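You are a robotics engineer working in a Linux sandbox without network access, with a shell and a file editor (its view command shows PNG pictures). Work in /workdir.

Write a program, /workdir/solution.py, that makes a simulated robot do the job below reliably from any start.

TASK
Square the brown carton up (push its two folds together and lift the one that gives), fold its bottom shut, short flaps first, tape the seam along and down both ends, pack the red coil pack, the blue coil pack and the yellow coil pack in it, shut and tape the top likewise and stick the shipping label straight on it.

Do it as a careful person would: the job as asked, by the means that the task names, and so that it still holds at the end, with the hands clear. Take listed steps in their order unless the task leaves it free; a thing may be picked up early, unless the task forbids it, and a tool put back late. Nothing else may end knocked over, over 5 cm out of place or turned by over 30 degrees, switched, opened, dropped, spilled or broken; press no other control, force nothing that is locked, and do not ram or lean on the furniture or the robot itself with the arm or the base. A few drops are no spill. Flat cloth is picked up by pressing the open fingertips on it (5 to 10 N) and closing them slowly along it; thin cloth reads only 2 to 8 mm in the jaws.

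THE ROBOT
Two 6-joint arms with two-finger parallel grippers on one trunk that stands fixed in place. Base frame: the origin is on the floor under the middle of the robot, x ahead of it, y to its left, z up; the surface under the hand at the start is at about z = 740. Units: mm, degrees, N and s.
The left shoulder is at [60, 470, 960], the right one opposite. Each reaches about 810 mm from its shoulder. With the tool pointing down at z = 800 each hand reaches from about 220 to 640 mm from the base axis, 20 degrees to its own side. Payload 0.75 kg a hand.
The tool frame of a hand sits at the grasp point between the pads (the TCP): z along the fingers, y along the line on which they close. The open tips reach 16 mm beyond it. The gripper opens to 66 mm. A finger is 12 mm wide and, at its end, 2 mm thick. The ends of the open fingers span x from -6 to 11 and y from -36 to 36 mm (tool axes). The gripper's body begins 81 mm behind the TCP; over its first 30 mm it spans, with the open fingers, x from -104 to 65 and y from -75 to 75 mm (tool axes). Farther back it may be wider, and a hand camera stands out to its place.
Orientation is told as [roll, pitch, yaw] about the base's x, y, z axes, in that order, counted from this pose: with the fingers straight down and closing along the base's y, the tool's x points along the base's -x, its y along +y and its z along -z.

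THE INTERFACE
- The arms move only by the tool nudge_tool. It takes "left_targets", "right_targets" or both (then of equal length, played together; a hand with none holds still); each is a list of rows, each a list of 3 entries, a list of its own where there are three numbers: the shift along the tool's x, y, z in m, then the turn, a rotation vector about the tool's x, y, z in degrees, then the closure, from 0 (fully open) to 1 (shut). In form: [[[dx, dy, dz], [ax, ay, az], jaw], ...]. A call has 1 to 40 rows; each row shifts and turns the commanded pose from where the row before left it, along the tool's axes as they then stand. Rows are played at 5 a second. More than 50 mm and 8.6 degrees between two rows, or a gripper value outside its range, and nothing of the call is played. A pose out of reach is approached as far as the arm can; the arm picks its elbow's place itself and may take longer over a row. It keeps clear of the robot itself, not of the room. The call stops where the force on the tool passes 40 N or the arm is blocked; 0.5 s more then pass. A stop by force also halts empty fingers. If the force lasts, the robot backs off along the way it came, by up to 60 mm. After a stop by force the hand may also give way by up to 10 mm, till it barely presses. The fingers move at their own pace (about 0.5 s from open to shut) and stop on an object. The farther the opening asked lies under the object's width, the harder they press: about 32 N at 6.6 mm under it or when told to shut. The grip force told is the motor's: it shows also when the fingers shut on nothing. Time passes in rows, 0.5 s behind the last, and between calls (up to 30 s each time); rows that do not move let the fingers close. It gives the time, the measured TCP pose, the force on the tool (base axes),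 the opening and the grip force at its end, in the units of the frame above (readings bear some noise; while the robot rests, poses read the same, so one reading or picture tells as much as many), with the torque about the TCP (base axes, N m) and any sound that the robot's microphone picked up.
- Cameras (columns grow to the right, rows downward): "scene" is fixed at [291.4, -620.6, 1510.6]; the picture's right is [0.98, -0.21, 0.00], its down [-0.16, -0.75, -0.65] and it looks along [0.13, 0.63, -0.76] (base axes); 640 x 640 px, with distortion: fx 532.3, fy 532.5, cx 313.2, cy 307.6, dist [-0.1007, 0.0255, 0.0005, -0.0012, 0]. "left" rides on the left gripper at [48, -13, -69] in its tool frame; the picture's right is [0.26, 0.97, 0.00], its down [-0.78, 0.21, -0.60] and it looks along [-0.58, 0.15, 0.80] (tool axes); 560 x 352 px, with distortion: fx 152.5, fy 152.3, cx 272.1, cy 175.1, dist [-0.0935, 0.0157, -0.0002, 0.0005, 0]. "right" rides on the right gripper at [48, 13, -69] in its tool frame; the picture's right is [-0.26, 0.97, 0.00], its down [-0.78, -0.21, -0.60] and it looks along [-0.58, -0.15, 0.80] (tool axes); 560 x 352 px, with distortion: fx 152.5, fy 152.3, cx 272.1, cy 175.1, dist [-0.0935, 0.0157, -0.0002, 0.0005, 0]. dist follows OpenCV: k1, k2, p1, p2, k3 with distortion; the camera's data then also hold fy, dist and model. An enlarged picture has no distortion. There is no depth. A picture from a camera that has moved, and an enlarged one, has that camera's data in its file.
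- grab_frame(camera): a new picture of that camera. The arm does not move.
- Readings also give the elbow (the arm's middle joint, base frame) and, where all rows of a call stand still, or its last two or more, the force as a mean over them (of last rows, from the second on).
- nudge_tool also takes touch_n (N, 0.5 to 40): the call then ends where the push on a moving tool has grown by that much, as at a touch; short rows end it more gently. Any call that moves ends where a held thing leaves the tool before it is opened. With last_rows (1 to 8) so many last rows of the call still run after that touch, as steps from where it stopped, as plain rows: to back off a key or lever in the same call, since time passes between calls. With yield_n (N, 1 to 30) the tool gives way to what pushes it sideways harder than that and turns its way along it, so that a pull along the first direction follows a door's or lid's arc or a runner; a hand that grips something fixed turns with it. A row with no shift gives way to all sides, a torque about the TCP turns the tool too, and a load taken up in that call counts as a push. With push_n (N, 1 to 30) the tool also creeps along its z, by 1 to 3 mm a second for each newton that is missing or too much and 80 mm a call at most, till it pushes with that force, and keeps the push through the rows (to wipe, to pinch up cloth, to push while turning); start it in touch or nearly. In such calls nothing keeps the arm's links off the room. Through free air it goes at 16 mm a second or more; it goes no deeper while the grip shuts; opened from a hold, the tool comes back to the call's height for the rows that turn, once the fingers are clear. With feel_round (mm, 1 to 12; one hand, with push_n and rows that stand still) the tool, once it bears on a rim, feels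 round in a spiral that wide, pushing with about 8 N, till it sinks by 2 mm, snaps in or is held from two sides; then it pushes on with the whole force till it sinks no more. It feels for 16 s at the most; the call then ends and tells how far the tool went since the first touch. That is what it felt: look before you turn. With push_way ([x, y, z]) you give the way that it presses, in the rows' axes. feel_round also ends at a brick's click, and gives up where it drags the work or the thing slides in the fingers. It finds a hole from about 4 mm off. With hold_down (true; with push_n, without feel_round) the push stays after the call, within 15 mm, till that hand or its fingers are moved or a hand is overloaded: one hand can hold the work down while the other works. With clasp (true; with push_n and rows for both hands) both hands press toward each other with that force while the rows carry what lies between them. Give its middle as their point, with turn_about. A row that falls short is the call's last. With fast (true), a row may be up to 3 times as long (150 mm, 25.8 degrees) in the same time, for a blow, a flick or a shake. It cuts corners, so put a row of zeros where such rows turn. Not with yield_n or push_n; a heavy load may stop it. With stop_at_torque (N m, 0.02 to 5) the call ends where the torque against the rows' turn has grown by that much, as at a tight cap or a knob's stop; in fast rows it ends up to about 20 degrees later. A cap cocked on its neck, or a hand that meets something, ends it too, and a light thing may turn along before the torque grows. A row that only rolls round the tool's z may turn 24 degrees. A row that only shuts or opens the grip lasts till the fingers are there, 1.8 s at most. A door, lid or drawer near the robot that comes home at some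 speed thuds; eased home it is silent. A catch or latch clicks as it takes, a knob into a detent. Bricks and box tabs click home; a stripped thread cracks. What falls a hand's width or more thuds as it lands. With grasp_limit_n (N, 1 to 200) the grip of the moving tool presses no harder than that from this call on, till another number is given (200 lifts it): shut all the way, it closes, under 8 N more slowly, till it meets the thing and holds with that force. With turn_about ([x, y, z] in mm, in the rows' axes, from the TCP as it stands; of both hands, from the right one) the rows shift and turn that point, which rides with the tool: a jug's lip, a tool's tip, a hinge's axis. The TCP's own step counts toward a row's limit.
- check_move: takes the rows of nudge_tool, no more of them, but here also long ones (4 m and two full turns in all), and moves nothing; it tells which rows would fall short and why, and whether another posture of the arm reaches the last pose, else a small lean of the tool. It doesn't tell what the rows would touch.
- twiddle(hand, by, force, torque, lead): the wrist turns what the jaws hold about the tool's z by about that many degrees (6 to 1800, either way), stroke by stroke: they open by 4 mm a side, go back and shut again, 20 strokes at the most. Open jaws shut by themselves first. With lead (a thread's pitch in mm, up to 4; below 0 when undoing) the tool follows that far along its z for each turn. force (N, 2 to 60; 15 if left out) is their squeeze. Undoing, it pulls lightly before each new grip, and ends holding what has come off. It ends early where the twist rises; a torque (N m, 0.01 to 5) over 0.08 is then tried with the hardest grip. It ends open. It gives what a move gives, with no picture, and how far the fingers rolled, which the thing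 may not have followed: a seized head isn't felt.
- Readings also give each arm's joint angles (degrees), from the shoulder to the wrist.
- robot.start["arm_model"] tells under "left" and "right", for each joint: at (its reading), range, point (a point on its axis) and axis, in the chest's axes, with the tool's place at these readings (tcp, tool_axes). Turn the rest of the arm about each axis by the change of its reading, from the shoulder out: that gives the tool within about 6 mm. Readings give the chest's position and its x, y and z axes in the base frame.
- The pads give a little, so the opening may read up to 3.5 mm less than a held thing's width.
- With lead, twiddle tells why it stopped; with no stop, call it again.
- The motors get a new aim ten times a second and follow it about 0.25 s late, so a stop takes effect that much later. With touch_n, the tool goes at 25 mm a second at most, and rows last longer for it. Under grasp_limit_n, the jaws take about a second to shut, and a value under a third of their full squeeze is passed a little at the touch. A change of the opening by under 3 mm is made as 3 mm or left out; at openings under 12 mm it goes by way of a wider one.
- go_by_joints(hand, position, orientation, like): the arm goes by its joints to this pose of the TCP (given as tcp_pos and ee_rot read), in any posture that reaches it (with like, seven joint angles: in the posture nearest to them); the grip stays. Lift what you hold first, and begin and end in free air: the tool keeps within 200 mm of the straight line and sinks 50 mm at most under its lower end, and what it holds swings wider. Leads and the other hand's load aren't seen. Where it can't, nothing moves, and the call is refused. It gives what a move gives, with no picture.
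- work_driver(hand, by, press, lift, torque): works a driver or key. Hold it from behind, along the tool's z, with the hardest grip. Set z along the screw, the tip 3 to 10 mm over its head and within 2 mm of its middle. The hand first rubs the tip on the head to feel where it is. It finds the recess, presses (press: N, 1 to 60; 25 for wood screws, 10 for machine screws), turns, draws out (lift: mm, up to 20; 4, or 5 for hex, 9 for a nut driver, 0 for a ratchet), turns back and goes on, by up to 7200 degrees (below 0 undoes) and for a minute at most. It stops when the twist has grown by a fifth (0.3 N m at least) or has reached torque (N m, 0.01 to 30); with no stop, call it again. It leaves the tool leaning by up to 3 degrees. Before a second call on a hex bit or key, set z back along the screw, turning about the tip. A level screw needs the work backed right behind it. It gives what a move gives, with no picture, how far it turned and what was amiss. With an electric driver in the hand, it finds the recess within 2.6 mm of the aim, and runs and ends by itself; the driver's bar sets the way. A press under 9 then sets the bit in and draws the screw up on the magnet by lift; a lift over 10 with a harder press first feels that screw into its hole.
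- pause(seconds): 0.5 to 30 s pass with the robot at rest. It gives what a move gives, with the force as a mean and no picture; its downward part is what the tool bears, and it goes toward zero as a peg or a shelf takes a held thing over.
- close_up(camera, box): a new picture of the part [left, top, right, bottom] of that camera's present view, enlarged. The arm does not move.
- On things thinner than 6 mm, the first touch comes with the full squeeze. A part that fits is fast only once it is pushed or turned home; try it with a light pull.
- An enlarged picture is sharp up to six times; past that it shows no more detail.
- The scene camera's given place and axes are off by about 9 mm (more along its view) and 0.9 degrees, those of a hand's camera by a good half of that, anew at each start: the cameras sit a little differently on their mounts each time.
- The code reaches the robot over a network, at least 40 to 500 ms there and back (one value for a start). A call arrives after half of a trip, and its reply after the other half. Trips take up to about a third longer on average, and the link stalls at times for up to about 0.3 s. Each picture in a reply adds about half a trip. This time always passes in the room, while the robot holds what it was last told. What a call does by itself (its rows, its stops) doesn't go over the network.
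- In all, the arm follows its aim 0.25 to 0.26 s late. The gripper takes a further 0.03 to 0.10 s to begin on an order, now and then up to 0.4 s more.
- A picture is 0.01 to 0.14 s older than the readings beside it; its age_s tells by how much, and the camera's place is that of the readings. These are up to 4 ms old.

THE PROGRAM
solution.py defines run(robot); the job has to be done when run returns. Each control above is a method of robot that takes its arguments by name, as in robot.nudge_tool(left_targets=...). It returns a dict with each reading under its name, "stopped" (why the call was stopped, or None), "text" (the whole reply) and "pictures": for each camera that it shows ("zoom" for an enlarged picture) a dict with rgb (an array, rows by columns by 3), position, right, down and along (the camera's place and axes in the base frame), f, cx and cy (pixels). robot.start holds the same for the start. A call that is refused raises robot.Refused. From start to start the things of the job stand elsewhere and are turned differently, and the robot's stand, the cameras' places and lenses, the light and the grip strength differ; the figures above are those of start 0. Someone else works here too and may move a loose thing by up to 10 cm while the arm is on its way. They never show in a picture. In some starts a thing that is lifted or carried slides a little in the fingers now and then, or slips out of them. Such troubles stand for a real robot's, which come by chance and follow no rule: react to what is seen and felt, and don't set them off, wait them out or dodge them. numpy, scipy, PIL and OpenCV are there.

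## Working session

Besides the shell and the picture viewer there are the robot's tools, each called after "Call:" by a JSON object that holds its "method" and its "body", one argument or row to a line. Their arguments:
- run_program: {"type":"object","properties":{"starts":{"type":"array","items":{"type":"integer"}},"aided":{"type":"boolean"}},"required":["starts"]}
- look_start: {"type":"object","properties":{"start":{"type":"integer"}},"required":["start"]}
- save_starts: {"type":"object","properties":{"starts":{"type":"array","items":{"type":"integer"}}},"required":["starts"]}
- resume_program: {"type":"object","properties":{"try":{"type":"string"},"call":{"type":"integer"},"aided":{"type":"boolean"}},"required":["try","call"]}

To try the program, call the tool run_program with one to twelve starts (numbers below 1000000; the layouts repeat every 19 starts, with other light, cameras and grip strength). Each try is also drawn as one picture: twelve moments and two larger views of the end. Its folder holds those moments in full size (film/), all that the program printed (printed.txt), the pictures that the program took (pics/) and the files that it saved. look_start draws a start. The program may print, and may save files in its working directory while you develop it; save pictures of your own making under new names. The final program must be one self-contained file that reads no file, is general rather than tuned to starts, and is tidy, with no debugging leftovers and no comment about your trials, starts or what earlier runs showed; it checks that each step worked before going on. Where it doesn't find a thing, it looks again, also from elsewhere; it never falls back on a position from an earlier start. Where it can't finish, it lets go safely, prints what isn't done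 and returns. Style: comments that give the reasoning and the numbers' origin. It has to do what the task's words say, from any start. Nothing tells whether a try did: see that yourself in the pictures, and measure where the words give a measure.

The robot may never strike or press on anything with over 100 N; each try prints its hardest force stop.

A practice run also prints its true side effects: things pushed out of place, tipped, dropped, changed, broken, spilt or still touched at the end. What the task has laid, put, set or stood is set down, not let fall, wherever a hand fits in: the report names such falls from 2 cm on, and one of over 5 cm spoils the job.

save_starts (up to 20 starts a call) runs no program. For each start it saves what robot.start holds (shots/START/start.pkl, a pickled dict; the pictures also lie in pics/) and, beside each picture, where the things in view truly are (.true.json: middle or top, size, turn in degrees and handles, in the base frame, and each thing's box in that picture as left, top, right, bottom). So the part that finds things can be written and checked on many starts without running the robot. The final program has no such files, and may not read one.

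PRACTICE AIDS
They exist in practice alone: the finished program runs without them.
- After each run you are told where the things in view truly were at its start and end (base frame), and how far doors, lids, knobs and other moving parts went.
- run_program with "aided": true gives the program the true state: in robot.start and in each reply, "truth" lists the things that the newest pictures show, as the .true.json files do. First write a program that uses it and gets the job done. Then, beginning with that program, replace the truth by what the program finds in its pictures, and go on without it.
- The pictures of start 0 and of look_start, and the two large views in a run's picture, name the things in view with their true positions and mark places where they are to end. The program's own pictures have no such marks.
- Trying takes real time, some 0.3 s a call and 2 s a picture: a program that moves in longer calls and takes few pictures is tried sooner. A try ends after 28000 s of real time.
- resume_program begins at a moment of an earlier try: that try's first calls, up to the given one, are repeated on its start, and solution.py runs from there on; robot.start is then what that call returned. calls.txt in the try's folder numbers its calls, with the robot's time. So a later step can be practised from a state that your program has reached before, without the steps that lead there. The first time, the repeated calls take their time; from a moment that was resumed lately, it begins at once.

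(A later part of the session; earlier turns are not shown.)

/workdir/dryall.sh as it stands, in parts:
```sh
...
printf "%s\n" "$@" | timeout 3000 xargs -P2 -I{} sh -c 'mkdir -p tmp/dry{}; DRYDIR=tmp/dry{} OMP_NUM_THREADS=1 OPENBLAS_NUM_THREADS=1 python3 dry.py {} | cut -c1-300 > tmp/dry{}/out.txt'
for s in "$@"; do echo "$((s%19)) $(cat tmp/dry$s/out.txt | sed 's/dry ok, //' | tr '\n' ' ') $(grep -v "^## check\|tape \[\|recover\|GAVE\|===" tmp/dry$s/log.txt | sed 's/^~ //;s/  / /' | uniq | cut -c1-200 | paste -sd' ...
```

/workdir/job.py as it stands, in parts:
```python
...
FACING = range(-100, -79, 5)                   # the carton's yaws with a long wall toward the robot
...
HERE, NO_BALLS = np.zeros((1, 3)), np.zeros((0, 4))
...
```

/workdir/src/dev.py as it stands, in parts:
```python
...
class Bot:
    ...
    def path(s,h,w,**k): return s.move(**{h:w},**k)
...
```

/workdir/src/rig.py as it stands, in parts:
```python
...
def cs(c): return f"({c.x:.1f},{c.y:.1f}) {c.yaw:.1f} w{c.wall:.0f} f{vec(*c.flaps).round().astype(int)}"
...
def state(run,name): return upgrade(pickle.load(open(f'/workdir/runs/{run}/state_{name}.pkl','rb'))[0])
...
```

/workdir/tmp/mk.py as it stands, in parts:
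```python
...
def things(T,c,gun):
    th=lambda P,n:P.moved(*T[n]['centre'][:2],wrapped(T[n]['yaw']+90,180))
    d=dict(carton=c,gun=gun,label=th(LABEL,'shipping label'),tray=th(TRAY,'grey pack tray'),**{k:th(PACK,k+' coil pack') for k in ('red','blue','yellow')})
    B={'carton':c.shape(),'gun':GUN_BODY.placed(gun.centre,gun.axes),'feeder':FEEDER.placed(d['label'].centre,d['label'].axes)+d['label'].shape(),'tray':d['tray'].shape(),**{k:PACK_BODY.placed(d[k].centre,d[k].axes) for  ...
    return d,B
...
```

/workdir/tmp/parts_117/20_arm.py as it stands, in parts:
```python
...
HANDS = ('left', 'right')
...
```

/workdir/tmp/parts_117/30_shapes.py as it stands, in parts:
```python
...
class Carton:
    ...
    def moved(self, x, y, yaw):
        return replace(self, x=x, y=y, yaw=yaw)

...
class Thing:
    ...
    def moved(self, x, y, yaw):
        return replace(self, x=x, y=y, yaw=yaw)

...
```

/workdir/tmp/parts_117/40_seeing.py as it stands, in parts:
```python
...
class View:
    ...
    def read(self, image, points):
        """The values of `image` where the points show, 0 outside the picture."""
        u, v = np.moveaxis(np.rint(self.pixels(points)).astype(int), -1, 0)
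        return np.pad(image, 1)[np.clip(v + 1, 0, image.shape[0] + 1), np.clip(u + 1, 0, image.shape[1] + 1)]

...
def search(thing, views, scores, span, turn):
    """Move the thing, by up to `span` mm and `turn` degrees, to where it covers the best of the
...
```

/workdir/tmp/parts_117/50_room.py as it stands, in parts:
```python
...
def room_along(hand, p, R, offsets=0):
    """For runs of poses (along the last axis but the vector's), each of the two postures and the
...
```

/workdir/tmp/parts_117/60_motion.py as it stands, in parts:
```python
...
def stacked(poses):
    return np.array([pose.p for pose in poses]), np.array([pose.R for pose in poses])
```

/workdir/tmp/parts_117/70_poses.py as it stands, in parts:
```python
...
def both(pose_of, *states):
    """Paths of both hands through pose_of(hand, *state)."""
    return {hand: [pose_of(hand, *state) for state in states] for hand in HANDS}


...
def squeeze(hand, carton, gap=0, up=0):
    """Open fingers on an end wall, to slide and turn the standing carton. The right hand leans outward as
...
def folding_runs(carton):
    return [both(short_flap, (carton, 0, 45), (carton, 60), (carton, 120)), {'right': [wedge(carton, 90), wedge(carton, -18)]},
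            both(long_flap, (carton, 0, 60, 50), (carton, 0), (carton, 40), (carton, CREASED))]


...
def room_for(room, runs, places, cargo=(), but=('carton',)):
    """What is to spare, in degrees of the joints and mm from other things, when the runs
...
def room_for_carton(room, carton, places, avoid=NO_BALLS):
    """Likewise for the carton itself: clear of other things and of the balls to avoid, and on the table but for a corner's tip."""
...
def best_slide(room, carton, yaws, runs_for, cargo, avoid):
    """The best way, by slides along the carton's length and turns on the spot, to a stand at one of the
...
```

```bash
cd /workdir; sed -n 150,200p src/rig.py; cat src/whole.py; awk '/s12 call/{f=1} f' runs/117_start5033/log.txt | cut -c1-220 | head -30; grep -n "seen" runs/117_start5033/log.txt | cut -c1-160 | head -16
```

```text
            try: step()
            except Trouble as e:
                log(f'[{J.body.robot.n}] TROUBLE {what}:',e,[l.strip().split(', ')[2][3:]+l.strip().split(', ')[1][5:] for l in traceback.format_exc().split('\n') if 'job.py' in l]); raise
        if not J.attempt(what,logged):
            log('GAVE UP',what); J.give_up(); return False
        if i==0:
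            if J.body.robot.T: J.G=gauge(J.carton,J.body.robot.T)
            watch(J); watch_find(J)
        checkpoint(J,f's{i+1}')
    return True
def upgrade(J):
    for a in J.body.arms.values(): a.__dict__.setdefault('holds',None); a.__dict__.setdefault('force',0)
    J.room.fixed=Room(J.room.fixed.boxes[1][0]).fixed; J.body.__dict__.setdefault('rows_a_call',ROWS); J.room.__dict__.setdefault('caution',0)
    for k,v in dict(tape_laid=False,berth=J.things.get("gun"),gun_home=None,views=[],or_else=[],handle_width=21.7,gun_hold=(72,0),pack_hold=PACK_HOLD,label_laid=False).items(): J.__dict__.setdefault(k,v)
    return J
def watch_tape(J):
    """one line for each pass"""
    go,fin=job.__dict__.setdefault('_ro',(job.Roller.go,job.Roller.finish))
    def wrap(R,way,up,lean,push=(0,0),*a,**k):
        h=go(R,way,up,lean,push,*a,**k)
        if J.body.robot.dry: return ['rip','snap']
        R.__dict__.setdefault('tr',[]).append(f"{way:.0f},{up:.0f}"+(f"F{push[0]}" if push[0] and not push[1] else '')+':'+''.join(x[0] for x in h)+(f"!{R.lack.round().astype(int)}" if abs(R.lack).max()>9 else '')); return h
    def finish(R):
        try: fin(R)
        finally: log(f'[{J.body.robot.n}] tape',vec(*R.hold).round(),R.bias.round(),' '.join(x for x in getattr(R,'tr',[]) if x[-1]!=':'))
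    job.Roller.go=wrap; job.Roller.finish=finish
    if J.body.robot.dry:
        job.find_held_gun=lambda v: (72,0); job.is_taped=lambda c,v: True
def start_of(robot):
    p=robot.start['left_tcp_pos']
    return os.environ.get('START')
def watch_route(J):
    fr=job.__dict__.setdefault('_fr',job.find_route)
    def wrap(hand,start,goal,balls,distance,sway=2):
        try: return fr(hand,start,goal,balls,distance,sway)
        except Trouble:
            pts,r=arm_balls(hand,np.stack([start,goal]),balls); room=J.room
            for q,p in zip((start,goal),pts):
                d={n:s.distance(p)-r for n,s in {**room.things,'fixed':room.fixed}.items()}; d['table']=p[:,2]-TABLE-r; d['all']=distance(p)-r
                log('  route',hand,q.round(),{n:(int(v.min()),int(v.argmin())) for n,v in d.items() if v.min()<25},len(balls))
            s=J.body.robot; J.body.robot=None; pickle.dump((J,hand,start,goal,balls,sway),open(f'route_{os.environ.get("START","")}.pkl','wb')); J.body.robot=s
            raise
    job.find_route=wrap
def watch_bring(J):
    _bring=job.__dict__.setdefault('_b',job.Job.bring)
    def bring(s,yaws,runs,cargo=(),avoid=NO_BALLS,**k):
        c0=s.carton; c=_bring(s,yaws,runs,cargo,avoid,**k); log('~',getattr(runs,'__name__','')[:4],f'{c.x:.0f},{c.y:.0f},{c.yaw:.0f}' if c is not c0 else '',int(min(room_for(s.room,runs(c),HERE,cargo),room_for_carton(s.room,c,HERE,avoid))[0])); return c
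    job.Job.bring=bring
def carry_on(robot,run,i,last=99):
    J=resume(robot,run,f's{i}'); watch_bring(J); watch_route(J); watch_tape(J); watch_steps(J,i,last); return J
def spy_moves(J,truth=False):
import sys; sys.path.insert(0,'/workdir/src')
from rig import *
def run(robot):
    if isinstance(robot,Dry):
        f=sorted(glob.glob(f"/workdir/runs/*_start{os.environ['START']}/state_s1.pkl"))
        J=resume(robot,f[-1].split('/')[3],'s1') if f else resume(robot,'069_start'+os.environ['START'],'survey'); first=1; job.TRIES=1
        rs=job.__dict__.setdefault('_rs',job.relay_spot)
        def spot(room): x=rs(room); log('~ relay',int(x[0])); return x
        job.relay_spot=spot; log('=== start',os.environ['START'])
    else: J=begin(robot); first=0
    watch_bring(J); watch_route(J); watch_tape(J); watch_steps(J,first)
## checkpoint s12 call 523 t None
[542] seen (445.8,-101.3) -88.8 w90 f[ 1  0  2 -1] 0.98 d [13. -0.] true [ 445.5 -102.4  792. ] -88.6 lb90 lt0 rt0 bt1 Ft-1 lw90
[564] seen (459.9,-96.6) -95.3 w90 f[1 0 1 0] 0.97 d [54. -5.] true [459. -98. 792.] -95.5 lb90 lt0 rt0 bt1 Ft-1 lw90
[589] seen (459.6,-107.8) -101.9 w85 f[0 0 2 2] 0.57 d [ 60. -11.] true [ 467.5 -111.   792. ] -107.2 rb90 bb90 lt0 rt0 bt1 Ft-1 lw90
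[595] seen (448.7,-104.1) -106.2 w89 f[ 1 54 16 -1] 0.46 d [49. -7.] true [ 467.5 -111.   792. ] -107.2 lb90 lt0 rt0 bt1 Ft-1 lw90
[595] seen (468.6,-110.5) -107.2 w90 f[ 1 -1  1  0] 0.97 d [ 69. -14.] true [ 467.5 -111.   792. ] -107.2 lb90 lt0 rt0 bt1 Ft-1 lw90
~ fold 469,-110,-107 -30
[595] TROUBLE fold the top's short flaps: the left arm does not reach the work ['crease2000', 'approach1830', 'approach1145']
[595] recover
[605] seen (468.0,-111.0) -107.2 w90 f[1 2 1 0] 0.98 d [-1. -1.] true [ 467.5 -111.   792. ] -107.2 lb90 lt0 rt0 bt1 Ft-1 lw90
[630] seen (468.5,-102.3) -93.7 w90 f[ 1 48  1 -1] 0.24 d [41. -1.] true [ 497.5 -105.2  792. ] -93.7 lb90 lt0 rt0 bt1 Ft-1 lw90
[636] seen (474.4,-102.5) -94.4 w91 f[1 0 1 1] 0.31 d [46. -1.] true [ 497.5 -105.2  792. ] -93.7 lb90 lt0 rt0 bt1 Ft-1 lw90
[636] seen (498.6,-104.7) -93.7 w90 f[0 2 1 0] 0.95 d [71. -4.] true [ 497.5 -105.2  792. ] -93.7 lb90 lt0 rt0 bt1 Ft-1 lw90
[643] !! ['stopped in row 2 (right hand): the force on the tool passed its limit at 40 N (the readings are from after the stop); the commanded pose is now the measured one']
[643] TROUBLE fold the top's short flaps: stopped in row 2 (right hand): the force on the tool passed its limit at 40 N (the readings are from after the stop); the commanded pose is now the measured one ['crease1999', 's
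[643] recover
[659] seen (498.5,-104.7) -93.6 w90 f[2 1 1 0] 0.95 d [-0. -0.] true [ 497.5 -105.2  792. ] -93.7 lb90 lt0 rt0 bt1 Ft-1 lw90
[668] !! ['stopped in row 2 (right hand): the force on the tool passed its limit at 40 N (the readings are from after the stop); the commanded pose is now the measured one']
[668] TROUBLE fold the top's short flaps: stopped in row 2 (right hand): the force on the tool passed its limit at 40 N (the readings are from after the stop); the commanded pose is now the measured one ['crease1999', 's
[668] recover
[684] seen (498.4,-104.8) -93.7 w90 f[1 2 1 0] 0.95 d [-0. -0.] true [ 497.5 -105.2  792. ] -93.7 lb90 lt0 rt0 bt1 Ft-1 lw90
~ fold  -30
[704] seen (498.4,-104.1) -93.9 w90 f[73 72  1  0] 0.94 d [-0.  1.] true [ 497.5 -105.2  792. ] -93.7 lb90 rb90 bb90 bt1 lt76 rt75 Ft-1 lw90
## checkpoint s13 call 704 t None
[711] !! ['stopped in row 2 (right hand): the force on the tool passed its limit at 40 N (the readings are from after the stop); the commanded pose is now the measured one']
[711] TROUBLE fold the top's long flaps: stopped in row 2 (right hand): the force on the tool passed its limit at 40 N (the readings are from after the stop); the commanded pose is now the measured one ['fold2030', 'set_
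[711] recover
[727] seen (498.4,-104.9) -93.8 w89 f[85 73  1  1] 0.94 d [ 0. -1.] true [ 497.5 -105.2  792. ] -93.7 lb90 lt76 rt75 bt1 Ft-1 lw90
[736] !! ['stopped in row 2 (right hand): the force on the tool passed its limit at 40 N (the readings are from after the stop); the commanded pose is now the measured one']
[736] TROUBLE fold the top's long flaps: stopped in row 2 (right hand): the force on the tool passed its limit at 40 N (the readings are from after the stop); the commanded pose is now the measured one ['fold2030', 'set_
6:[70] seen (367.9,-177.9) -90.6 w2 f[0 0 0 0] 1.00 d [-1.  5.] true [ 368.  -177.9  746. ] -90.6 lb0 rb0 Fb0 bb0 rt0 bt0 lt0 lw2
7:[87] seen (365.4,-185.0) -92.0 w2 f[0 0 0 0] 1.00 d [-2.  3.] true [ 365.5 -184.8  746. ] -91.9 rb0 bb0 lb0 Fb0 lt0 Ft0 rt0 bt0 lw2
9:[116] seen (368.6,-118.8) -92.3 w86 f[0 0 0 0] 0.99 d [ 1. -9.] true [ 368.9 -119.9  818.5] -92.4 bb0 lb0 rb0 lt0 bt0 rt0 lw86
11:[136] seen (371.1,-84.7) -89.0 w84 f[ 3 -3  2  1] 0.98 d [1. 5.] true [372.1 -85.4 866. ] -88.8 lb0 rb0 Fb0 bb0 lt0 rt0 lw83
13:[152] seen (369.9,-81.9) -87.7 w90 f[ 2 -3  3  0] 0.97 d [-1.  3.] true [371.1 -82.4 866. ] -87.3 lb0 rb0 Fb0 bb0 lt0 rt0 Ft1 lw89
14:[170] seen (370.3,-82.2) -87.5 w90 f[73 79  2  1] 0.94 d [ 0. -0.] true [371.1 -82.4 866. ] -87.3 lb76 rb75 Fb0 bb0 lt0 rt0 lw89
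16:[206] seen (375.0,-81.5) -86.8 w89 f[84 84 46 44] 0.98 d [5. 1.] true [374.6 -82.9 866. ] -87.1 rb87 lb87 Fb44 bb46 lt0 Ft0 rt0 lw89
18:[227] seen (366.7,-198.0) -35.6 w91 f[85 84 46 50] 0.92 d [2. 3.] true [ 366.9 -198.8  866. ] -35.4 lb86 Fb44 rb86 bb45 lt0 rt0 Ft0 lw90
25:[315] seen (366.5,-199.2) -35.1 w90 f[90 90 88 88] 0.76 d [-0. -1.] true [ 367.4 -198.9  866. ] -35.2 lb90 rb90 Fb90 bb90 lt0 rt0 Ft0 lw90
27:[338] seen (336.5,-167.6) -84.6 w90 f[90 90 87 93] 0.97 d [0. 2.] true [ 336.6 -168.1  866. ] -84.7 rb90 lb90 Fb90 bb90 lt0 rt0 Ft0 lw90
29:[360] seen (339.4,-158.9) -80.5 w90 f[90 90 90 90] 0.95 d [-1.  1.] true [ 338.6 -159.7  819. ] -80.6 lb90 bb90 rb90 Fb90 bt1 lt0 rt0 lw90
31:[380] seen (442.4,-130.5) -90.6 w90 f[1 0 2 1] 0.95 d [ 2. -1.] true [ 442.3 -131.3  792. ] -90.1 lb90 bb90 lt0 rt0 bt1 Ft0 lw90
42:[429] seen (442.5,-131.0) -90.1 w90 f[1 0 1 1] 0.97 d [ 0. -0.] true [ 442.3 -131.3  792. ] -90.1 lb90 rb90 lt0 rt0 Ft0 bt1 lw90
53:[476] seen (442.6,-131.2) -90.1 w90 f[1 1 1 1] 0.98 d [ 0. -0.] true [ 442.3 -131.3  792. ] -90.1 lb90 rb90 lt0 rt0 Ft0 bt1 lw90
64:[523] seen (443.2,-131.0) -90.1 w90 f[1 0 1 0] 0.98 d [1. 0.] true [ 442.3 -131.3  792. ] -90.1 lb90 rt0 lt0 bt1 Ft-1 lw90
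66:[542] seen (445.8,-101.3) -88.8 w90 f[ 1  0  2 -1] 0.98 d [13. -0.] true [ 445.5 -102.4  792. ] -88.6 lb90 lt0 rt0 bt1 Ft-1 lw90
```

```bash
cd /workdir; awk '/s6 call/{f=1} /s7 call/{f=0} f' runs/117_start5026/log.txt | cut -c1-170 | head -100
```

```text
## checkpoint s6 call 172 t None
[193] seen (358.4,-187.8) -34.8 w91 f[85 85 45 41] 0.86 d [ 1. -0.] true [ 358.6 -189.3  866. ] -34.4 lb86 Fb44 rb86 bb44 lt0 rt0 Ft0 lw90
~ tapi 358,-188,-35 14
[196] find red tape gun 130 (345,-568,-47) [-1.3 -0.8  1.1]
[204] find red tape gun 60 (344,-568,-47) [-2.4 -0.3 -0.2]
[262] force [24. 31.] ['attempt2376', 'seal2169']
[263] force [23. 37.] ['attempt2376', 'seal2169']
[264] tape [69. 11.] [ -1.  -3. -15.] -146,-43:![  2  -5 -13] -128,-29F11:![-9  0  1] -128,-10F10:r![-11   1  -1] -130,-8:r -101,16:r![10 -1 -9] -96,16:![23  4 -3] -50,16
[266] heard [' snap']
[274] find red tape gun 130 (344,-568,-47) [-2.9 -0.3  0.1]
[282] seen (329.0,-172.1) -31.1 w47 f[ 6 90 90 15] 0.57 d [-29.  16.] true [ 311.4 -137.5  866. ] -31.0 lb90 Fb90 bb90 rb90 lt0 Ft-1 bt2 lw89
[288] seen (327.7,-158.5) -31.1 w58 f[92 95 90 18] 0.36 d [-31.  29.] true [ 311.4 -137.5  866. ] -31.0 lb90 bb90 Fb90 rb90 lt0 bt2 rt0 lw89
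[288] seen (310.2,-135.6) -31.4 w89 f[90 90 79 80] 0.91 d [-48.  52.] true [ 311.4 -137.5  866. ] -31.0 lb90 bb90 Fb90 rb90 lt0 bt2 rt0 lw89
[292] TROUBLE tape the bottom: the tape does not cover the seam and both ends ['seal2173']
[292] recover
[302] seen (309.7,-137.5) -31.5 w88 f[90 90 84 84] 0.87 d [-0. -2.] true [ 311.4 -137.5  866. ] -31.0 lb90 rb90 Fb90 bb90 rt0 lt0 lw89
~ tapi  -26
[311] find red tape gun 130 (346,-568,-46) [-1.  -0.3  1.1]
[320] find red tape gun 60 (344,-569,-46) [-2.5 -0.7 -0.3]
[363] force [23. 32.] ['attempt2376', 'seal2169']
[371] !! ['stopped in row 3 (right hand): the force on the tool passed its limit at 40 N (the readings are from after the stop); the commanded pose is now the measured on
[371] tape [74.  2.] [ 1.  0. -6.] -146,-43:![ 2 -1 -9] -128,-43F3:r -128,-29F4:r -128,-10F4:r -96,16:r -50,16:rr 25,16:rrrr 70,16:rr 82,16:r 92,16:r 128,-6F-15:r 128,-43
[371] TROUBLE tape the bottom: stopped in row 3 (right hand): the force on the tool passed its limit at 40 N (the readings are from after the stop); the commanded pose is
[371] recover
[381] heard [' snap']
[388] seen (311.3,-135.8) -31.0 w88 f[90 90 81 83] 0.97 d [2. 2.] true [ 311.4 -138.5  866. ] -31.0 lb90 Fb90 bb90 rb90 lt0 lw89
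[398] find red tape gun 130 (345,-568,-47) [-3.1  0.4 -0.2]
~ tapi  -29
[401] find red tape gun 130 (346,-567,-48) [-2.6  0.7 -0.7]
[409] find red tape gun 60 (345,-568,-47) [-3.1 -0.3  0.3]
[450] force [25. 31.] ['attempt2376', 'seal2169']
[452] force [25. 32.] ['attempt2376', 'seal2169']
[455] force [24. 30.] ['attempt2376', 'seal2169']
[461] force [25. 35.] ['attempt2376', 'seal2169']
[462] force [24. 34.] ['attempt2376', 'seal2169']
[462] heard [' snap']
[463] tape [71. -2.] [ 2. -0. -6.] -146,-43:![ 1 -4 -9] -128,-43F3:r -128,-29F4:r -128,-10F4:r -96,16:r -50,16:rr 25,16:rrrr 70,16:rr 82,16:r 92,16:r 128,-6F-15:r 128,-28
[473] find red tape gun 130 (347,-568,-47) [-2.5  0.7  0. ]
[481] seen (311.0,-136.8) -31.5 w89 f[90 90 87 87] 0.96 d [-0. -1.] true [ 311.9 -138.   866. ] -30.7 lb90 rb90 Fb90 bb90 lt0 rt0 Ft0 lw89
```

```bash
cd /workdir; for s in 5019 5020 5021 5022 5026 5027 5029 5030 5032 5033 5035; do echo "= $s"; grep "tape \[\|~ tapi" runs/117_start$s/log.txt | cut -c1-420 | sed 's/,16:/:/g; s/-146,-43/-146/; s/-128,/W/g; s/128,/E/g' ; done
```

```text
= 5019
~ tapi 384,-204,-39 12
[339] tape [69.  6.] [ 3. -1. -4.] -146:![  6  -3 -11] W-43F5:r W-10F8:r -101:r -96:r -50:r![11 -1  0] 25:rrrrr 70:rr 82:r 96:r E-6F-12:r E-43F-14:r E-43F-12:s![ 5 -4 -9] 165,-33:![-18  -3   6]
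~ tapi 411,-167,-37 13
[720] tape [68. -0.] [ 1. -2. -5.] -146:![  2  -4 -16] W-43F5:r W-29F6:r W-10F6:r -96:r -50:r 25:rrrrr 70:rr 82:r 92:r E-6F-12:r E-28F-14:r E-43F-14:r E-43F-12:s 165,-33:r![-17  -3   3]
= 5020
~ tapi 349,-175,-30 12
[315] tape [70.  2.] [ 2. -2. -8.] -146:![  2  -6 -11] W-43F5:r W-29F6:![-10   1   2] W-29F8:![-12   0  -2] W-10F8:r![-16   1   1] -101:r -96:r -50:r![10 -1  1] 25:rrrr 70:rrr 82:r 96:r E-6F-15:r E-28F-17:r E-43F-17:r E-43F-15:s 165,-33:![-13   0   9]
~ tapi 411,-99,-33 -3
[748] tape [67.  1.] [ 2. -3. -5.] -146:![  7  -6 -15] W-43F3:r W-29F4:![-9  2  2] W-10F6:r -96:r -50:r 25:rrrr 70:rr 82:r 100:r E-6F-9:![10  2  2] E-6F-12:r![7 2 9] E-43F-14:r E-43F-12:s 165,-33:![-11  -3   4]
= 5021
~ tapi 382,-204,-40 13
[254] tape [69.  0.] [ 3. -1. -5.] -146:![  3  -3 -13] W-43F5:r W-29F6:![-9  0  2] W-10F8:r -101:r -96:r -50:r 25:rrrrr 70:rr 82:r 92:r E-6F-15:r![ 2  1 12] E-43F-17:r E-43F-15:![ 7 -2 -9] E-43F-15:![  8  -2 -10] E-43F-15:s![  7  -3 -10] 165,-33:![-14  -2   4]
~ tapi 403,-230,-47 11
[669] tape [70. -4.] [-1. -2. -2.] -146:![  3  -6 -11] W-43F5:r W-29F6:r W-10F6:r -96:r![-12   3   1] -50:rr![-11   1   2] 25:rrrr![-9  2  4] 70:rr 82:r 92:r E-6F-12:![10  0  2] E-6F-15:r![ 5  2 13] E-43F-17:r E-43F-15:![10 -1 -8] E-43F-15:s![ 9 -2 -9] 165,-33:![-13  -2   2]
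= 5022
~ tapi 416,-218,-44 7
[286] tape [71. -1.] [ 2. -2. -4.] -146:![  3  -5 -11] W-43F3:r W-29F6:r W-10F6:r![-12   0   1] -96:r -50:r![9 0 3] 25:rrrrr 70:rr 82:r 88:r 104:![-37   6  28] 108:![-35   5  35] 112:![-36   1  35] 115:![-36   0  36] 100,18:![-10  -9   2] 126:![-11  -8   8] 134,-6:![-11  -8   9] E-6F-9:![ 9  0 -3] E-6F-12:![9 0 1] E-6F-15:r E-43F-17:r E-43F-15:s 165,-33:
~ tapi 441,-215,-43 14
[758] tape [72. -1.] [-0. -1. -5.] -146:![  6  -6 -14] W-43F3:r W-29F4:r W-10F4:r -96:r![-10   3   4] -50:rr 25:rrrr 70:rr 82:r 88:r 104:![-36   9  31] 108:![-32   7  35] 112:![-32   2  34] 115:![-32   1  34] 100,18:![ -4 -12  -3] 126:![ -8 -10   7] 134,-6:![ -8 -13   9] E-6F-9:![11  2  1] E-6F-12:![9 1 7] E-6F-15:r E-28F-17:r E-43F-17:r E-43F-15:![10
= 5026
~ tapi 358,-188,-35 14
[264] tape [69. 11.] [ -1.  -3. -15.] -146:![  2  -5 -13] W-29F11:![-9  0  1] W-10F10:r![-11   1  -1] -130,-8:r -101:r![10 -1 -9] -96:![23  4 -3] -50:r![48 13  8] 25:r![  8 -12  -8] 70:rrr 82:r 100:r 126:![-12   4  -1] 134,-6:r![-20   2   3] E-6:![ 11   1 -19] E-6F-3:r E-28F-5:r![ 18  -1 -14] E-43F-5:![ 19   0 -23] E-43F-3:r![ 22  -8 -30] E-43F-3:![ 27 -11 -34] 12
~ tapi  -26
[371] tape [74.  2.] [ 1.  0. -6.] -146:![ 2 -1 -9] W-43F3:r W-29F4:r W-10F4:r -96:r -50:rr 25:rrrr 70:rr 82:r 92:r E-6F-15:r E-43F-17:r
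~ tapi  -29
[463] tape [71. -2.] [ 2. -0. -6.] -146:![ 1 -4 -9] W-43F3:r W-29F4:r W-10F4:r -96:r -50:rr 25:rrrr 70:rr 82:r 92:r E-6F-15:r E-28F-17:r E-43F-17:r E-43F-15:s 165,-33:![-21  -1   9]
~ tapi 361,-261,-58 -3
~ tapi 355,-263,-57 1
[968] tape [71. -2.] [-1.  1. -1.] W-43F3:r W-29F4:r W-10F4:r -96:r![-11   3   3] -50:rr 25:rrrr 70:rr 82:r 92:r E-6F-15:r E-43F-17:r
~ tapi  2
[1057] tape [70.  1.] [1. 1. 1.] W-43F3:r W-29F4:r W-10F4:r -101:r -50:rr 25:rrrrr 70:rr 82:r 96:r E-6F-15:r E-28F-17:r E-43F-17:r E-43F-15:s![ 8  0 -9] 165,-33:![-19  -2   2]
= 5027
~ tapi 366,-197,-35 15
[257] tape [72. -5.] [-1. -2. -4.] -146:![  3  -5 -11] W-43F3:r W-29F4:r W-10F4:r -101:r -96:r![-10  -2   3] -50:rr 25:rrrr 70:rr 82:r 92:r E-6F-9:![ 9  2 -3] E-6F-15:r E-28F-17:r E-43F-17:r![  8  -2 -10] E-43F-15:![ 9 -2 -7] E-43F-15:s 165,-33:![-17  -2   8]
~ tapi 359,-254,-53 10
[645] tape [73. -9.] [-3. -0.  1.] W-43F3:![-11   1  -2] W-43F5:r![-11  -2  -1] W-10F8:r -96:r![-12   5   6] -50:rr![-13   4   7] 25:rrrr![-14   3   9] 70:rr 82:r 96:r E-6F-12:r E-28F-14:r E-43F-14:r
~ tapi  8
[737] tape [71. -1.] [ 0.  0. -1.] W-43F3:r W-29F4:r W-10F4:r -101:r -96:r -50:rr 25:rrrr 70:rr 82:r 96:r E-6F-12:r E-43F-14:r E-43F-12:s 165,-33:![-17  -1   4]
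= 5029
~ tapi 363,-202,-35 15
[313] tape [69. -1.] [-3. -1. -6.] -146:![  4  -2 -12] W-43F3:r W-29F4:r -96:r -50:r![11 -2  0] 25:rrrrr 70:rr 82:r 88:r 108:![-33  10  27] 112:![-34   3  30] 115:![-33   1  30] 126:![-17  -6  15] 134,-6:![-16  -8  14] E-6F-9:r E-43F-11:r E-43F-9:s 165,-33:![-13   1  10]
~ tapi 421,-131,-38 -10
[718] tape [70. -2.] [ 2. -1. -5.] -146:![  6  -2 -14] W-43F3:r W-29F6:r W-10F6:r -96:r -50:rr![-9  0  3] 25:rrrr 70:rr 82:r 96:r E-6F-12:r![ 6  1 11] E-43F-14:r E-43F-12:s 165,-33:![-17  -1   6]
= 5030
~ tapi 401,-228,-45 7
[361] tape [71.  0.] [-0. -1. -3.] -146:![  0  -2 -13] W-43F3:r W-10F6:r![-10  -1   0] -96:r -50:rr 25:rrrr 70:rr 82:r 96:r E-6F-12:r![ 2 -1 11] E-43F-14:r E-43F-12:s 165,-33:![-18   0   6]
~ tapi 431,-211,-40 17
[745] tape [73. -5.] [-3. -1. -1.] -146:![  1  -5 -10] W-43F3:r W-29F4:r W-10F4:r -96:r![-11   1   2] -50:rr 25:rrrr 70:rr 82:r 92:r E-6F-12:r E-43F-14:r E-43F-12:s 165,-33:![-19  -1   5]
= 5032
~ tapi 365,-195,-35 14
[294] tape [71.  2.] [ 0. -0. -6.] -146:![  3  -4 -13] W-43F3:r W-29F4:r W-10F4:r -96:r -50:r 25:rrrrr 70:rr 82:r 96:r E-6F-15:r E-28F-17:r E-43F-17:r E-43F-15:s 165,-33:![-14  -2   6]
~ tapi 390,-203,-47 0
[655] tape [69.  4.] [ 0. -2. -1.] -146:![  5  -5 -11] W-43F3:r W-29F4:r W-10F4:r -101:r -96:r -50:rr 25:rrrr 70:rr 82:r 96:r E-6F-12:r E-43F-14:r E-43F-12:srsr 165,-33:![-17  -4   0]
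= 5033
~ tapi 367,-198,-36 15
[297] tape [71. -3.] [-5. -2. -5.] -146:![  3  -2 -10] W-43F3:r W-29F4:r W-10F4:r -96:r -50:r 25:rrrrr 70:rr 82:r 88:r 104:![-25   3  19] 108:![-23   5  27] 112:![-24   1  26] 115:![-24   0  27] 126:![-17  -6  18] 134,-6:![-15  -6  17] E-6F-6:![ 9  0 -3] E-6F-9:r E-28F-11:r E-43F-11:r E-43F-9:s 165,-33:![-9 -2  9]
= 5035
~ tapi 358,-198,-36 14
[289] tape [71. -2.] [ 2. -2. -3.] W-43F3:r W-29F4:r W-10F6:r -96:r![-10   3   3] -50:rr 25:rrrr 70:rr 82:r 92:r E-6F-15:r E-43F-17:r E-43F-15:s 165,-33:![-14  -1   7]
~ tapi 368,-262,-52 8
[663] tape [ 71. -16.] [-2.  0. -0.] W-43F3:r W-10F6:r -96:![-16   5   7] -50:rrr![-17   5   9] 25:rrrr![-15   0  11] 70:r![ 1  1 10] 82:r![ 0  1 10] 88:r![ 0  0 10] 92:![ 0  0 10] 96:![ 0 -1 10] 100:![ 2  0 10] 104:![ 1  0 10] 108:![-23   6  30] 112:![-23   3  31] 115:![-23   0  31] 100,18:![  8 -10  -2] E-6F-6:![ 9  0 -2] E-6F-9:![16  0 -5] E-6F-12:![16  0 -4]
```

```bash
cd /workdir; sed -n 1696,1703p job.py; for s in 5019 5020 5021 5022 5026 5027 5029 5030 5032 5033 5035; do echo "= $s $(grep "force \[.*seal\|tape \[" runs/117_start$s/log.txt | sed 's/ force / /; s/\[.attempt.*//; s/ tape.*/T/' | tr '\n' ' ')"; done; cat parts/30_shapes.py | sed -n 60,151p
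```

```text
        self.go(ON_WALL + 6, -6, STEEP, trim=X + Y + Z)
        force = self.press(ON_WALL, -6, STEEP, range(0, -19, -3))
        for up in (-28, TAIL):
            self.go(ON_WALL, up, STEEP, (force - 2, 0), -PLAY, Y)
        for lean in range(-48, -17, 6):
            if 'snap' in self.go(ON_WALL, TAIL, lean, (force, 0), -PLAY, turn=2, settle=1):
                break
        self.go(ON_WALL + 37, TAIL + 10, -40)
= 5019 [339]T [720]T 
= 5020 [312] [21. 31.]  [314] [22. 30.]  [315]T [745] [23. 32.]  [748]T 
= 5021 [254]T [666] [24. 32.]  [668] [23. 30.]  [669]T 
= 5022 [283] [24. 32.]  [285] [23. 33.]  [286]T [755] [23. 31.]  [756] [23. 30.]  [757] [23. 31.]  [758]T 
= 5026 [262] [24. 31.]  [263] [23. 37.]  [264]T [363] [23. 32.]  [371]T [450] [25. 31.]  [452] [25. 32.]  [455] [24. 30.]  [461] [25. 35.]  [462] [24. 34.]  [463]T [960] [22. 31.]  [968]T [1046] [22. 30.]  [1055] [23. 33.]  [1056] [23. 31.]  [1057]T 
= 5027 [254] [24. 33.]  [255] [24. 32.]  [256] [23. 31.]  [257]T [638] [24. 32.]  [639] [23. 31.]  [645]T [727] [23. 31.]  [734] [23. 34.]  [735] [24. 30.]  [736] [22. 31.]  [737]T 
= 5029 [313]T [708] [23. 32.]  [715] [22. 33.]  [716] [24. 30.]  [718]T 
= 5030 [361]T [745]T 
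= 5032 [294]T [654] [25. 32.]  [655]T 
= 5033 [297]T 
= 5035 [288] [25. 30.]  [289]T [660] [23. 33.]  [663]T 
        for (inner, run, out, length, hinge), upper, lower in zip(walls, self.flaps, self.other_flaps):
            middle = inner + out * BOARD / 2
            boxes.append((middle, columns(run, out, Z), (length + BOARD * sin(self.wall), BOARD, 2 * hinge)))
            for end, angle in ((Z, upper), (-Z, lower)):
                way, face = end * cos(angle) - out * sin(angle), out * cos(angle) + end * sin(angle)
                boxes.append((middle + end * hinge + way * FLAP / 2, columns(run, face, way), (length - 4, BOARD, FLAP)))
        return Boxes(boxes).placed(self.centre, about(2, self.yaw) @ about(0, 90 * self.lying))


def block(x, y, z, size):
    return Boxes([(vec(x, y, z), np.eye(3), size)])


def disc(x, y, z, radius, thickness):
    """Eight boxes turned about z make a 16-sided disc."""
    size = (2 * radius * 0.99, 2 * radius * 0.197, thickness)
    return Boxes((vec(x, y, z), about(2, 22.5 * i), size) for i in range(8))


@dataclass
class Thing:
    """A rigid thing on the table: `form` is the part that it is known by, `body` all that must not
    be hit, and `z` the height of its own origin."""
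    form: Boxes
    body: Boxes
    z: float
    x: float = 0
    y: float = 0
    yaw: float = 0

    @property
    def centre(self):
        return vec(self.x, self.y, self.z)

    @property
    def axes(self):
        return about(2, self.yaw)

    def moved(self, x, y, yaw):
        return replace(self, x=x, y=y, yaw=yaw)

    def shape(self):
        return self.form.placed(self.centre, self.axes)

    def bulk(self):
        return self.body.placed(self.centre, self.axes)


# The tape gun in its own axes: x from the handle to the nose, y toward the blade, z along the roll's axis.
GUN_HANDLE = block(-86.5, -17, 0, (128, 19, 31))
GUN_HUB = disc(36.5, 9.5, 25.5, 37.7, 2)
GUN_ROLL = disc(36.5, 9.5, 1, 55, 50)
ROLLER, ROLLER_RADIUS = vec(137.6, -46, 0), 14
GUN_WEIGHT, GUN_BALANCE = 4.5, vec(25, 5, 0)
GUN = Thing(GUN_HANDLE + GUN_HUB,
            GUN_HANDLE + GUN_ROLL + block(115, -30, 0, (75, 62, 56)) + block(20, -15, -27, (130, 70, 4)), TABLE + 29)

# The gun is taken 76 mm behind its middle. Its weight swings it down between the pads; it is let swing
# to 70 degrees, where it lies nearly in line with the hand and the jaws bear the roller's push best.
GUN_HOLD, GUN_SWING = vec(-76, -18, -4), 70
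GUN_NOSE = vec(226, 0, -25)                    # the nose's lower edge, from the hold


def gun_in_hand(swing, along=0, twist=0):
    """The gun's pose in tool axes. It swings and twists about the fingertips."""
    R = columns(vec(cos(swing), 0, sin(swing)), -Y, vec(sin(swing), 0, -cos(swing))) @ about(2, twist)
    return Pose(vec(2, 0, 12) - R @ (GUN_HOLD + X * along), R)


# Packs, tray and label have their x along a pack's or the label's length. The label overhangs its feeder by 30.
COLOURS = ('red', 'blue', 'yellow')
PACK_SIZE, STICKER_SIZE, PACK_WEIGHT = (104, 54, 44), (88, 46, 0.6), 1.5
PACK = Thing(block(0, 0, 22, STICKER_SIZE), block(0, 0, 0, PACK_SIZE), TABLE + 26)
TRAY = Thing(*[block(0, 0, 0, (150, 270, 14))] * 2, TABLE + 7)
LABEL_LENGTH, LABEL_WIDTH = 114, 76
LABEL_SHEET = block(0, 0, 0, (LABEL_LENGTH, LABEL_WIDTH, 0.6))
LABEL = Thing(LABEL_SHEET, LABEL_SHEET + block(32, 0, -38, (122, 120, 74)), TABLE + 75)
# The platform's top is at 833; the robot refuses to bring a hand down to it, so 12 mm are added.
PLATFORM = block(-110, 0, 423, (600, 1600, 844))

# The fingertips take a pack's long sides 30 mm beyond its middle and 7 above it, and the hand leans back by
# 28 degrees: in the carton, the bracket then passes the far flap and the camera the near one.
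PACK_HOLD = vec(30, 7, 28)
ODD_HOLDS = vec(30, 7, 5), vec(0, 7, 28)       # for a pack that lies hard by the platform, or before the carton


def pack_in_hand(along, up, lean, aside=0, twist=0):
    """A pack's pose in tool axes."""
    R = leaning(X, lean).T @ about(2, twist)
    return Pose(FINGERTIP - R @ vec(along, aside, up), R)
```

```bash
cd /workdir; sed -n 640,647p runs/117_start5027/calls.txt | cut -c1-250
```

```text
640 1444.4 s nudge_tool
641 1445.9 s nudge_tool
642 1447.4 s nudge_tool
643 1449.1 s nudge_tool
644 1450.6 s nudge_tool
645 1451.8 s nudge_tool
646 1453.3 s nudge_tool
647 1455.2 s nudge_tool
```

```bash
cd /workdir; cat > tmp/t1.py <<'E'
import sys; sys.path.insert(0,'/workdir/src')
from rig import *
J=state('117_start5033','s12'); room=J.room
c=J.carton
for c in (c, c.moved(445.8,-101.3,-88.8), c.moved(459.9,-96.6,-95.3)):
    print('here',cs(c),room_for(room,folding_runs(c),HERE),room_for_carton(room,c,HERE))
    there,stops=best_slide(room,c,FACING,folding_runs,(),NO_BALLS)
    print(there)
    for s in stops:
        print('  ',cs(s),[round(room_along(h,*stacked([squeeze(h,s)]))[1].max()) for h in HANDS], room_for(room,[both(squeeze,(s,))],HERE).round())
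print({k:(round(t.x),round(t.y),round(t.yaw)) for k,t in J.things.items()})
E
python3 tmp/t1.py; grep -h "~ fold" runs/117_*/log.txt | tr '\n' ';'; grep -n "def room_in_joints" -A28 parts/20_arm.py
```

```text
here (443.2,-131.0) -90.1 w90 f[1 0 1 0] [7.1] [12.8]
17.616207567790383
   (443.2,-131.0) -75.0 w90 f[1 0 1 0] [19, 34] [9.]
   (433.2,-101.0) -75.0 w90 f[1 0 1 0] [17, 34] [17.]
   (433.2,-101.0) -90.0 w90 f[1 0 1 0] [28, 39] [22.]
here (445.8,-101.3) -88.8 w90 f[1 0 1 0] [8.7] [22.]
22.0
   (445.8,-101.3) -65.0 w90 f[1 0 1 0] [9, 26] [9.]
   (415.8,-41.3) -65.0 w90 f[1 0 1 0] [5, 27] [5.]
   (415.8,-41.3) -100.0 w90 f[1 0 1 0] [30, 24] [22.]
   (405.8,-91.3) -100.0 w90 f[1 0 1 0] [27, 26] [22.]
   (405.8,-91.3) -95.0 w90 f[1 0 1 0] [30, 31] [22.]
here (459.9,-96.6) -95.3 w90 f[1 0 1 0] [-6.2] [22.]
22.0
   (459.9,-96.6) -65.0 w90 f[1 0 1 0] [10, 23] [10.]
   (429.9,-36.6) -65.0 w90 f[1 0 1 0] [7, 24] [7.]
   (429.9,-36.6) -115.0 w90 f[1 0 1 0] [17, 11] [11.]
   (399.9,-96.6) -115.0 w90 f[1 0 1 0] [15, 13] [13.]
   (399.9,-96.6) -95.0 w90 f[1 0 1 0] [30, 31] [22.]
{'carton': (443, -131, -90), 'gun': (350, -564, -47), 'label': (583, -290, 0), 'red': (286, 18, 0), 'blue': (285, 17, 0), 'yellow': (287, 19, 1), 'tray': (352, 243, 0)}
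~ fold 419,-104,-94 16;~ fold  16;~ fold 399,-102,-93 20;~ fold  21;~ fold 409,-112,-86 14;~ fold  14;~ fold 394,-106,-78 13;~ fold  13;~ fold 395,-97,-95 22;~ fold  22;~ fold 421,-87,-95 16;~ fold  16;~ fold  11;~ fold  10;~ fold 374,-173,-93 12;~ fold  12;~ fold  17;~ fold  17;~ fold 469,-110,-107 -30;~ fold  -30;~ fold  -30;~ fold  -30;~ fold  10;~ fold  10;87:def room_in_joints(q):
88-    """Degrees to the nearest joint limit. An elbow within 30 degrees of straight counts as one:
89-    there the joints' friction reads as so much force that the robot stops itself."""
90-    return np.minimum(np.minimum(q - JOINT_RANGE[0], JOINT_RANGE[1] - q).min(-1), q[..., 2] - ELBOW_OFFSET - 30)
91-
92-
93-def joint_torques(hand, chain, point, force):
94-    """N m that the joints must give for the arm to exert `force` at `point`."""
95-    pivots = np.array([SHOULDER[hand]] * 2 + [chain.elbow] + [chain.wrist] * 3)
96-    return (chain.axes * np.cross((point - pivots) / 1000, force)).sum(1)
97-
98-
99-def own_weight_torques(hand, chain):
100-    """N m that carry the arm itself: three links of about 0.8 kg each."""
101-    links = ((2, SHOULDER[hand] + (chain.elbow - SHOULDER[hand]) * 0.7, 7.8),
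102-             (3, chain.elbow + (chain.wrist - chain.elbow) * 0.55, 7.4),
103-             (6, chain.wrist + chain.R @ vec(-8, 0, 85), 7.8))
104-    return sum(joint_torques(hand, chain, centre, Z * weight) * (np.arange(6) < joints)
105-               for joints, centre, weight in links)
106-
107-
108-def hand_balls(hand, opening):
109-    """Balls (x, y, z, radius in tool axes) that cover the hand: fingers, rail, motor, the camera
110-    on its +x side and the bracket on its -x side."""
111-    balls = [(0, 0, -103, 30), (0, 0, -140, 38), (0, 0, -190, 42), (50, 13 * SIDE[hand], -77, 19), (-50, 0, -118, 17), (-90, 0, -116, 30)]
112-    for side in (-1, 1):
113-        y = opening / 2
114-        balls += [(2.5, side * (y + 1), 8, 9), (2.5, side * (y + 4), -12, 11), (0, side * (y + 6), -38, 18)]
115-        balls += [(x, side * out, z, radius) for x in (-10, 10) for out, z, radius in ((y + 14, -66, 17), (64, -91, 16), (34, -96, 20))]
```

```bash
cd /workdir; python3 - <<'E'
import re,glob
# slides: planned vs reached, all runs >=110
for f in sorted(glob.glob('runs/11[0-7]_start*/log.txt')):
    L=open(f).read().split('\n'); step=0; out=[]
    for i,l in enumerate(L):
        m=re.match(r'## checkpoint s(\d+)',l)
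        if m: step=int(m.group(1))
        if l.startswith('~') and ',' in l and step>=9:
            j=i-1; seq=[]
            while j>0 and ' seen ' in L[j]:
                m=re.search(r'seen \(([\d.]+),([-\d.]+)\) ([-\d.]+).* d \[ *([-\d.]+) +([-\d.]+) *\]',L[j]); seq.insert(0,'(%.0f,%.0f,%.0f d%.0f,%.0f)'%tuple(map(float,m.groups()))); j-=1
            out.append(f's{step}'+''.join(seq))
    if out: print(f[5:18],' '.join(out))
E
```

```text
110_start2014 s11(405,-141,-90 d0,-0)(433,-137,-100 d17,-5) s12(436,-90,-95 d-1,-4) s13(436,-85,-95 d-0,-5) s14(429,-83,-99 d-5,7)(425,-98,-91 d-10,-9)(397,-149,-50 d-38,-60)(367,-100,-25 d-3,4) s15(367,-72,-51 d2,-0)
110_start2015 s14(408,-194,-42 d4,-0) s15(385,-61,-81 d7,-2)
110_start2016 s12(442,-117,-91 d-0,-4) s14(390,-149,-34 d-1,-5)
110_start2018 s14(380,-108,-31 d4,-0) s15(368,-78,-50 d1,-0)
110_start2019 s12(457,-122,-85 d7,-2) s14(418,-141,-35 d3,-2) s15(400,-131,-39 d-1,-2)
110_start2020 s11(454,-171,-90 d0,0)(444,-193,-80 d-13,-2)
110_start2021 s12(451,-111,-86 d4,-2) s14(386,-181,-37 d-17,-10)(392,-187,-36 d-11,-17)(380,-204,-36 d-23,-33) s15(389,-147,-81 d3,0)
110_start2028 s12(416,-166,-91 d9,-2) s13(416,-158,-91 d0,-2) s14(428,-188,-40 d2,5)
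110_start2029 s14(386,-120,-32 d3,0) s15(426,-82,-91 d5,-0)
110_start2030 s14(392,-87,-31 d3,-0)(392,-87,-31 d0,-0) s15(372,-54,-51 d4,-0)
111_start3002 s11(421,-181,-99 d13,-2) s12(433,-94,-93 d32,-2)(445,-101,-98 d42,-7)(420,-92,-94 d15,-1) s14(380,-212,-48 d8,3)(378,-209,-48 d8,3) s15(356,-61,-81 d9,-2)
111_start3005 s14(406,-171,-38 d3,0) s15(395,-140,-80 d-0,-1)
111_start3007 s9(460,-179,-90 d5,-8)(459,-191,-90 d-0,-3)
111_start3008 s12(425,-108,-96 d22,-3)(424,-108,-94 d-1,0) s14(430,-179,-43 d6,2)(430,-181,-42 d-0,-2)
111_start3011 s14(416,-135,-36 d2,-1) s15(399,-54,-80 d3,-0)
111_start3012 s14(340,-248,-52 d-7,-7) s15(308,-66,-89 d-2,1)(312,-17,-90 d3,-1)
111_start3014 s12(435,-103,-89 d2,-1) s14(404,-179,-35 d1,-3)
111_start3015 s14(388,-145,-36 d3,-2) s15(379,-116,-80 d-1,-1)
111_start3018 s14(380,-210,-48 d5,1)(379,-212,-46 d-1,-1) s15(343,-52,-80 d3,-0)
111_start3019 s14(381,-226,-48 d8,5) s15(366,-95,-81 d5,1)
111_start3020 s14(375,-190,-43 d2,-1) s15(350,-39,-81 d5,2)
115_start4010 s12(440,-102,-89 d5,-1) s14(415,-197,-41 d2,-4) s15(365,-56,-90 d-1,2)
115_start4011 s12(399,-113,-94 d10,-2) s14(391,-215,-48 d5,-0)(391,-215,-47 d-0,-0) s15(373,-148,-80 d1,-2)
115_start4013 s12(396,-102,-94 d2,-1) s14(401,-104,-33 d3,0) s15(391,-63,-80 d-1,1)
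115_start4014 s12(439,-99,-89 d5,0) s14(410,-138,-34 d2,-1) s15(401,-108,-80 d-1,1)
115_start4016 s12(456,-100,-90 d24,1)(445,-101,-90 d19,-1) s14(409,-170,-35 d2,0) s15(402,-130,-79 d2,1)
115_start4017 s13(391,-91,-97 d-11,1) s14(407,-196,-43 d5,-2) s15(398,-89,-81 d10,-2)
115_start4018 s12(442,-100,-88 d7,-0) s13(442,-100,-88 d-0,-0) s14(422,-129,-40 d9,4)(422,-132,-38 d-0,-3)(422,-134,-37 d0,-2) s15(402,-54,-80 d1,1)
115_start4019 s12(411,-97,-95 d-1,-5) s14(366,-242,-54 d4,-2)(364,-246,-52 d-2,-4) s14(364,-245,-53 d-0,0)(364,-245,-53 d-0,-0)(364,-245,-53 d-0,0)
115_start4020 s12(429,-92,-96 d24,-2) s14(351,-241,-52 d-7,-8) s15(356,-101,-91 d3,0)
115_start4024 s13(432,-116,-91 d-1,-5) s14(383,-233,-48 d-0,-5)(384,-236,-47 d0,-3) s15(363,-98,-81 d9,-2)
115_start4027 s14(381,-210,-48 d3,-2)(380,-212,-47 d-1,-2) s15(360,-32,-82 d8,1)
117_start5019 s12(419,-104,-94 d14,-3) s14(411,-167,-37 d2,-3) s15(402,-137,-80 d-0,0)
117_start5020 s12(399,-102,-93 d2,-1) s14(410,-112,-34 d8,2)(411,-96,-34 d11,6)(412,-95,-35 d11,7)(412,-95,-35 d11,7)(411,-99,-33 d9,6) s15(409,-68,-80 d8,1)
117_start5021 s12(447,-166,-95 d-17,-6)(429,-152,-89 d-35,7)(367,-112,-59 d-97,47)(409,-112,-86 d42,0) s14(403,-230,-47 d4,2) s15(388,-120,-81 d4,0)
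117_start5022 s9(513,-177,-86 d13,2) s12(426,-110,-88 d-7,-2)(485,-112,-99 d53,-4)(486,-112,-99 d53,-5)(394,-106,-78 d-41,-4) s14(441,-215,-43 d5,2)
117_start5026 s10(405,-157,-101 d1,2) s12(395,-97,-95 d-10,0) s14(350,-271,-59 d1,-4)(360,-259,-59 d11,2)(361,-261,-58 d0,-2) s14(361,-262,-58 d-0,-1)(356,-263,-56 d5,-1)(355,-263,-57 d4,-2)(355,-263,-57 d4,-2) s15(325,-14,-82 d7,0)
117_start5027 s12(421,-87,-95 d9,3) s14(358,-254,-53 d-2,-13) s15(333,-105,-90 d-1,2)
117_start5029 s14(420,-131,-38 d-2,-6)(420,-132,-38 d-0,-1)(421,-131,-38 d1,0)(421,-131,-38 d1,0)(421,-132,-38 d-0,-1)(421,-131,-38 d1,-0)(421,-131,-38 d1,-0) s15(413,-102,-80 d2,-1)
117_start5030 s12(374,-173,-93 d5,-2) s14(431,-211,-40 d-1,2) s16(420,-191,-70 d-2,-0)
117_start5032 s14(390,-203,-47 d5,-0) s15(352,-44,-80 d2,-0)
117_start5033 s12(446,-101,-89 d13,-0)(460,-97,-95 d54,-5)(460,-108,-102 d60,-11)(449,-104,-106 d49,-7)(469,-110,-107 d69,-14)
117_start5035 s14(368,-262,-52 d-9,-10) s15(339,-52,-89 d-2,2)
```

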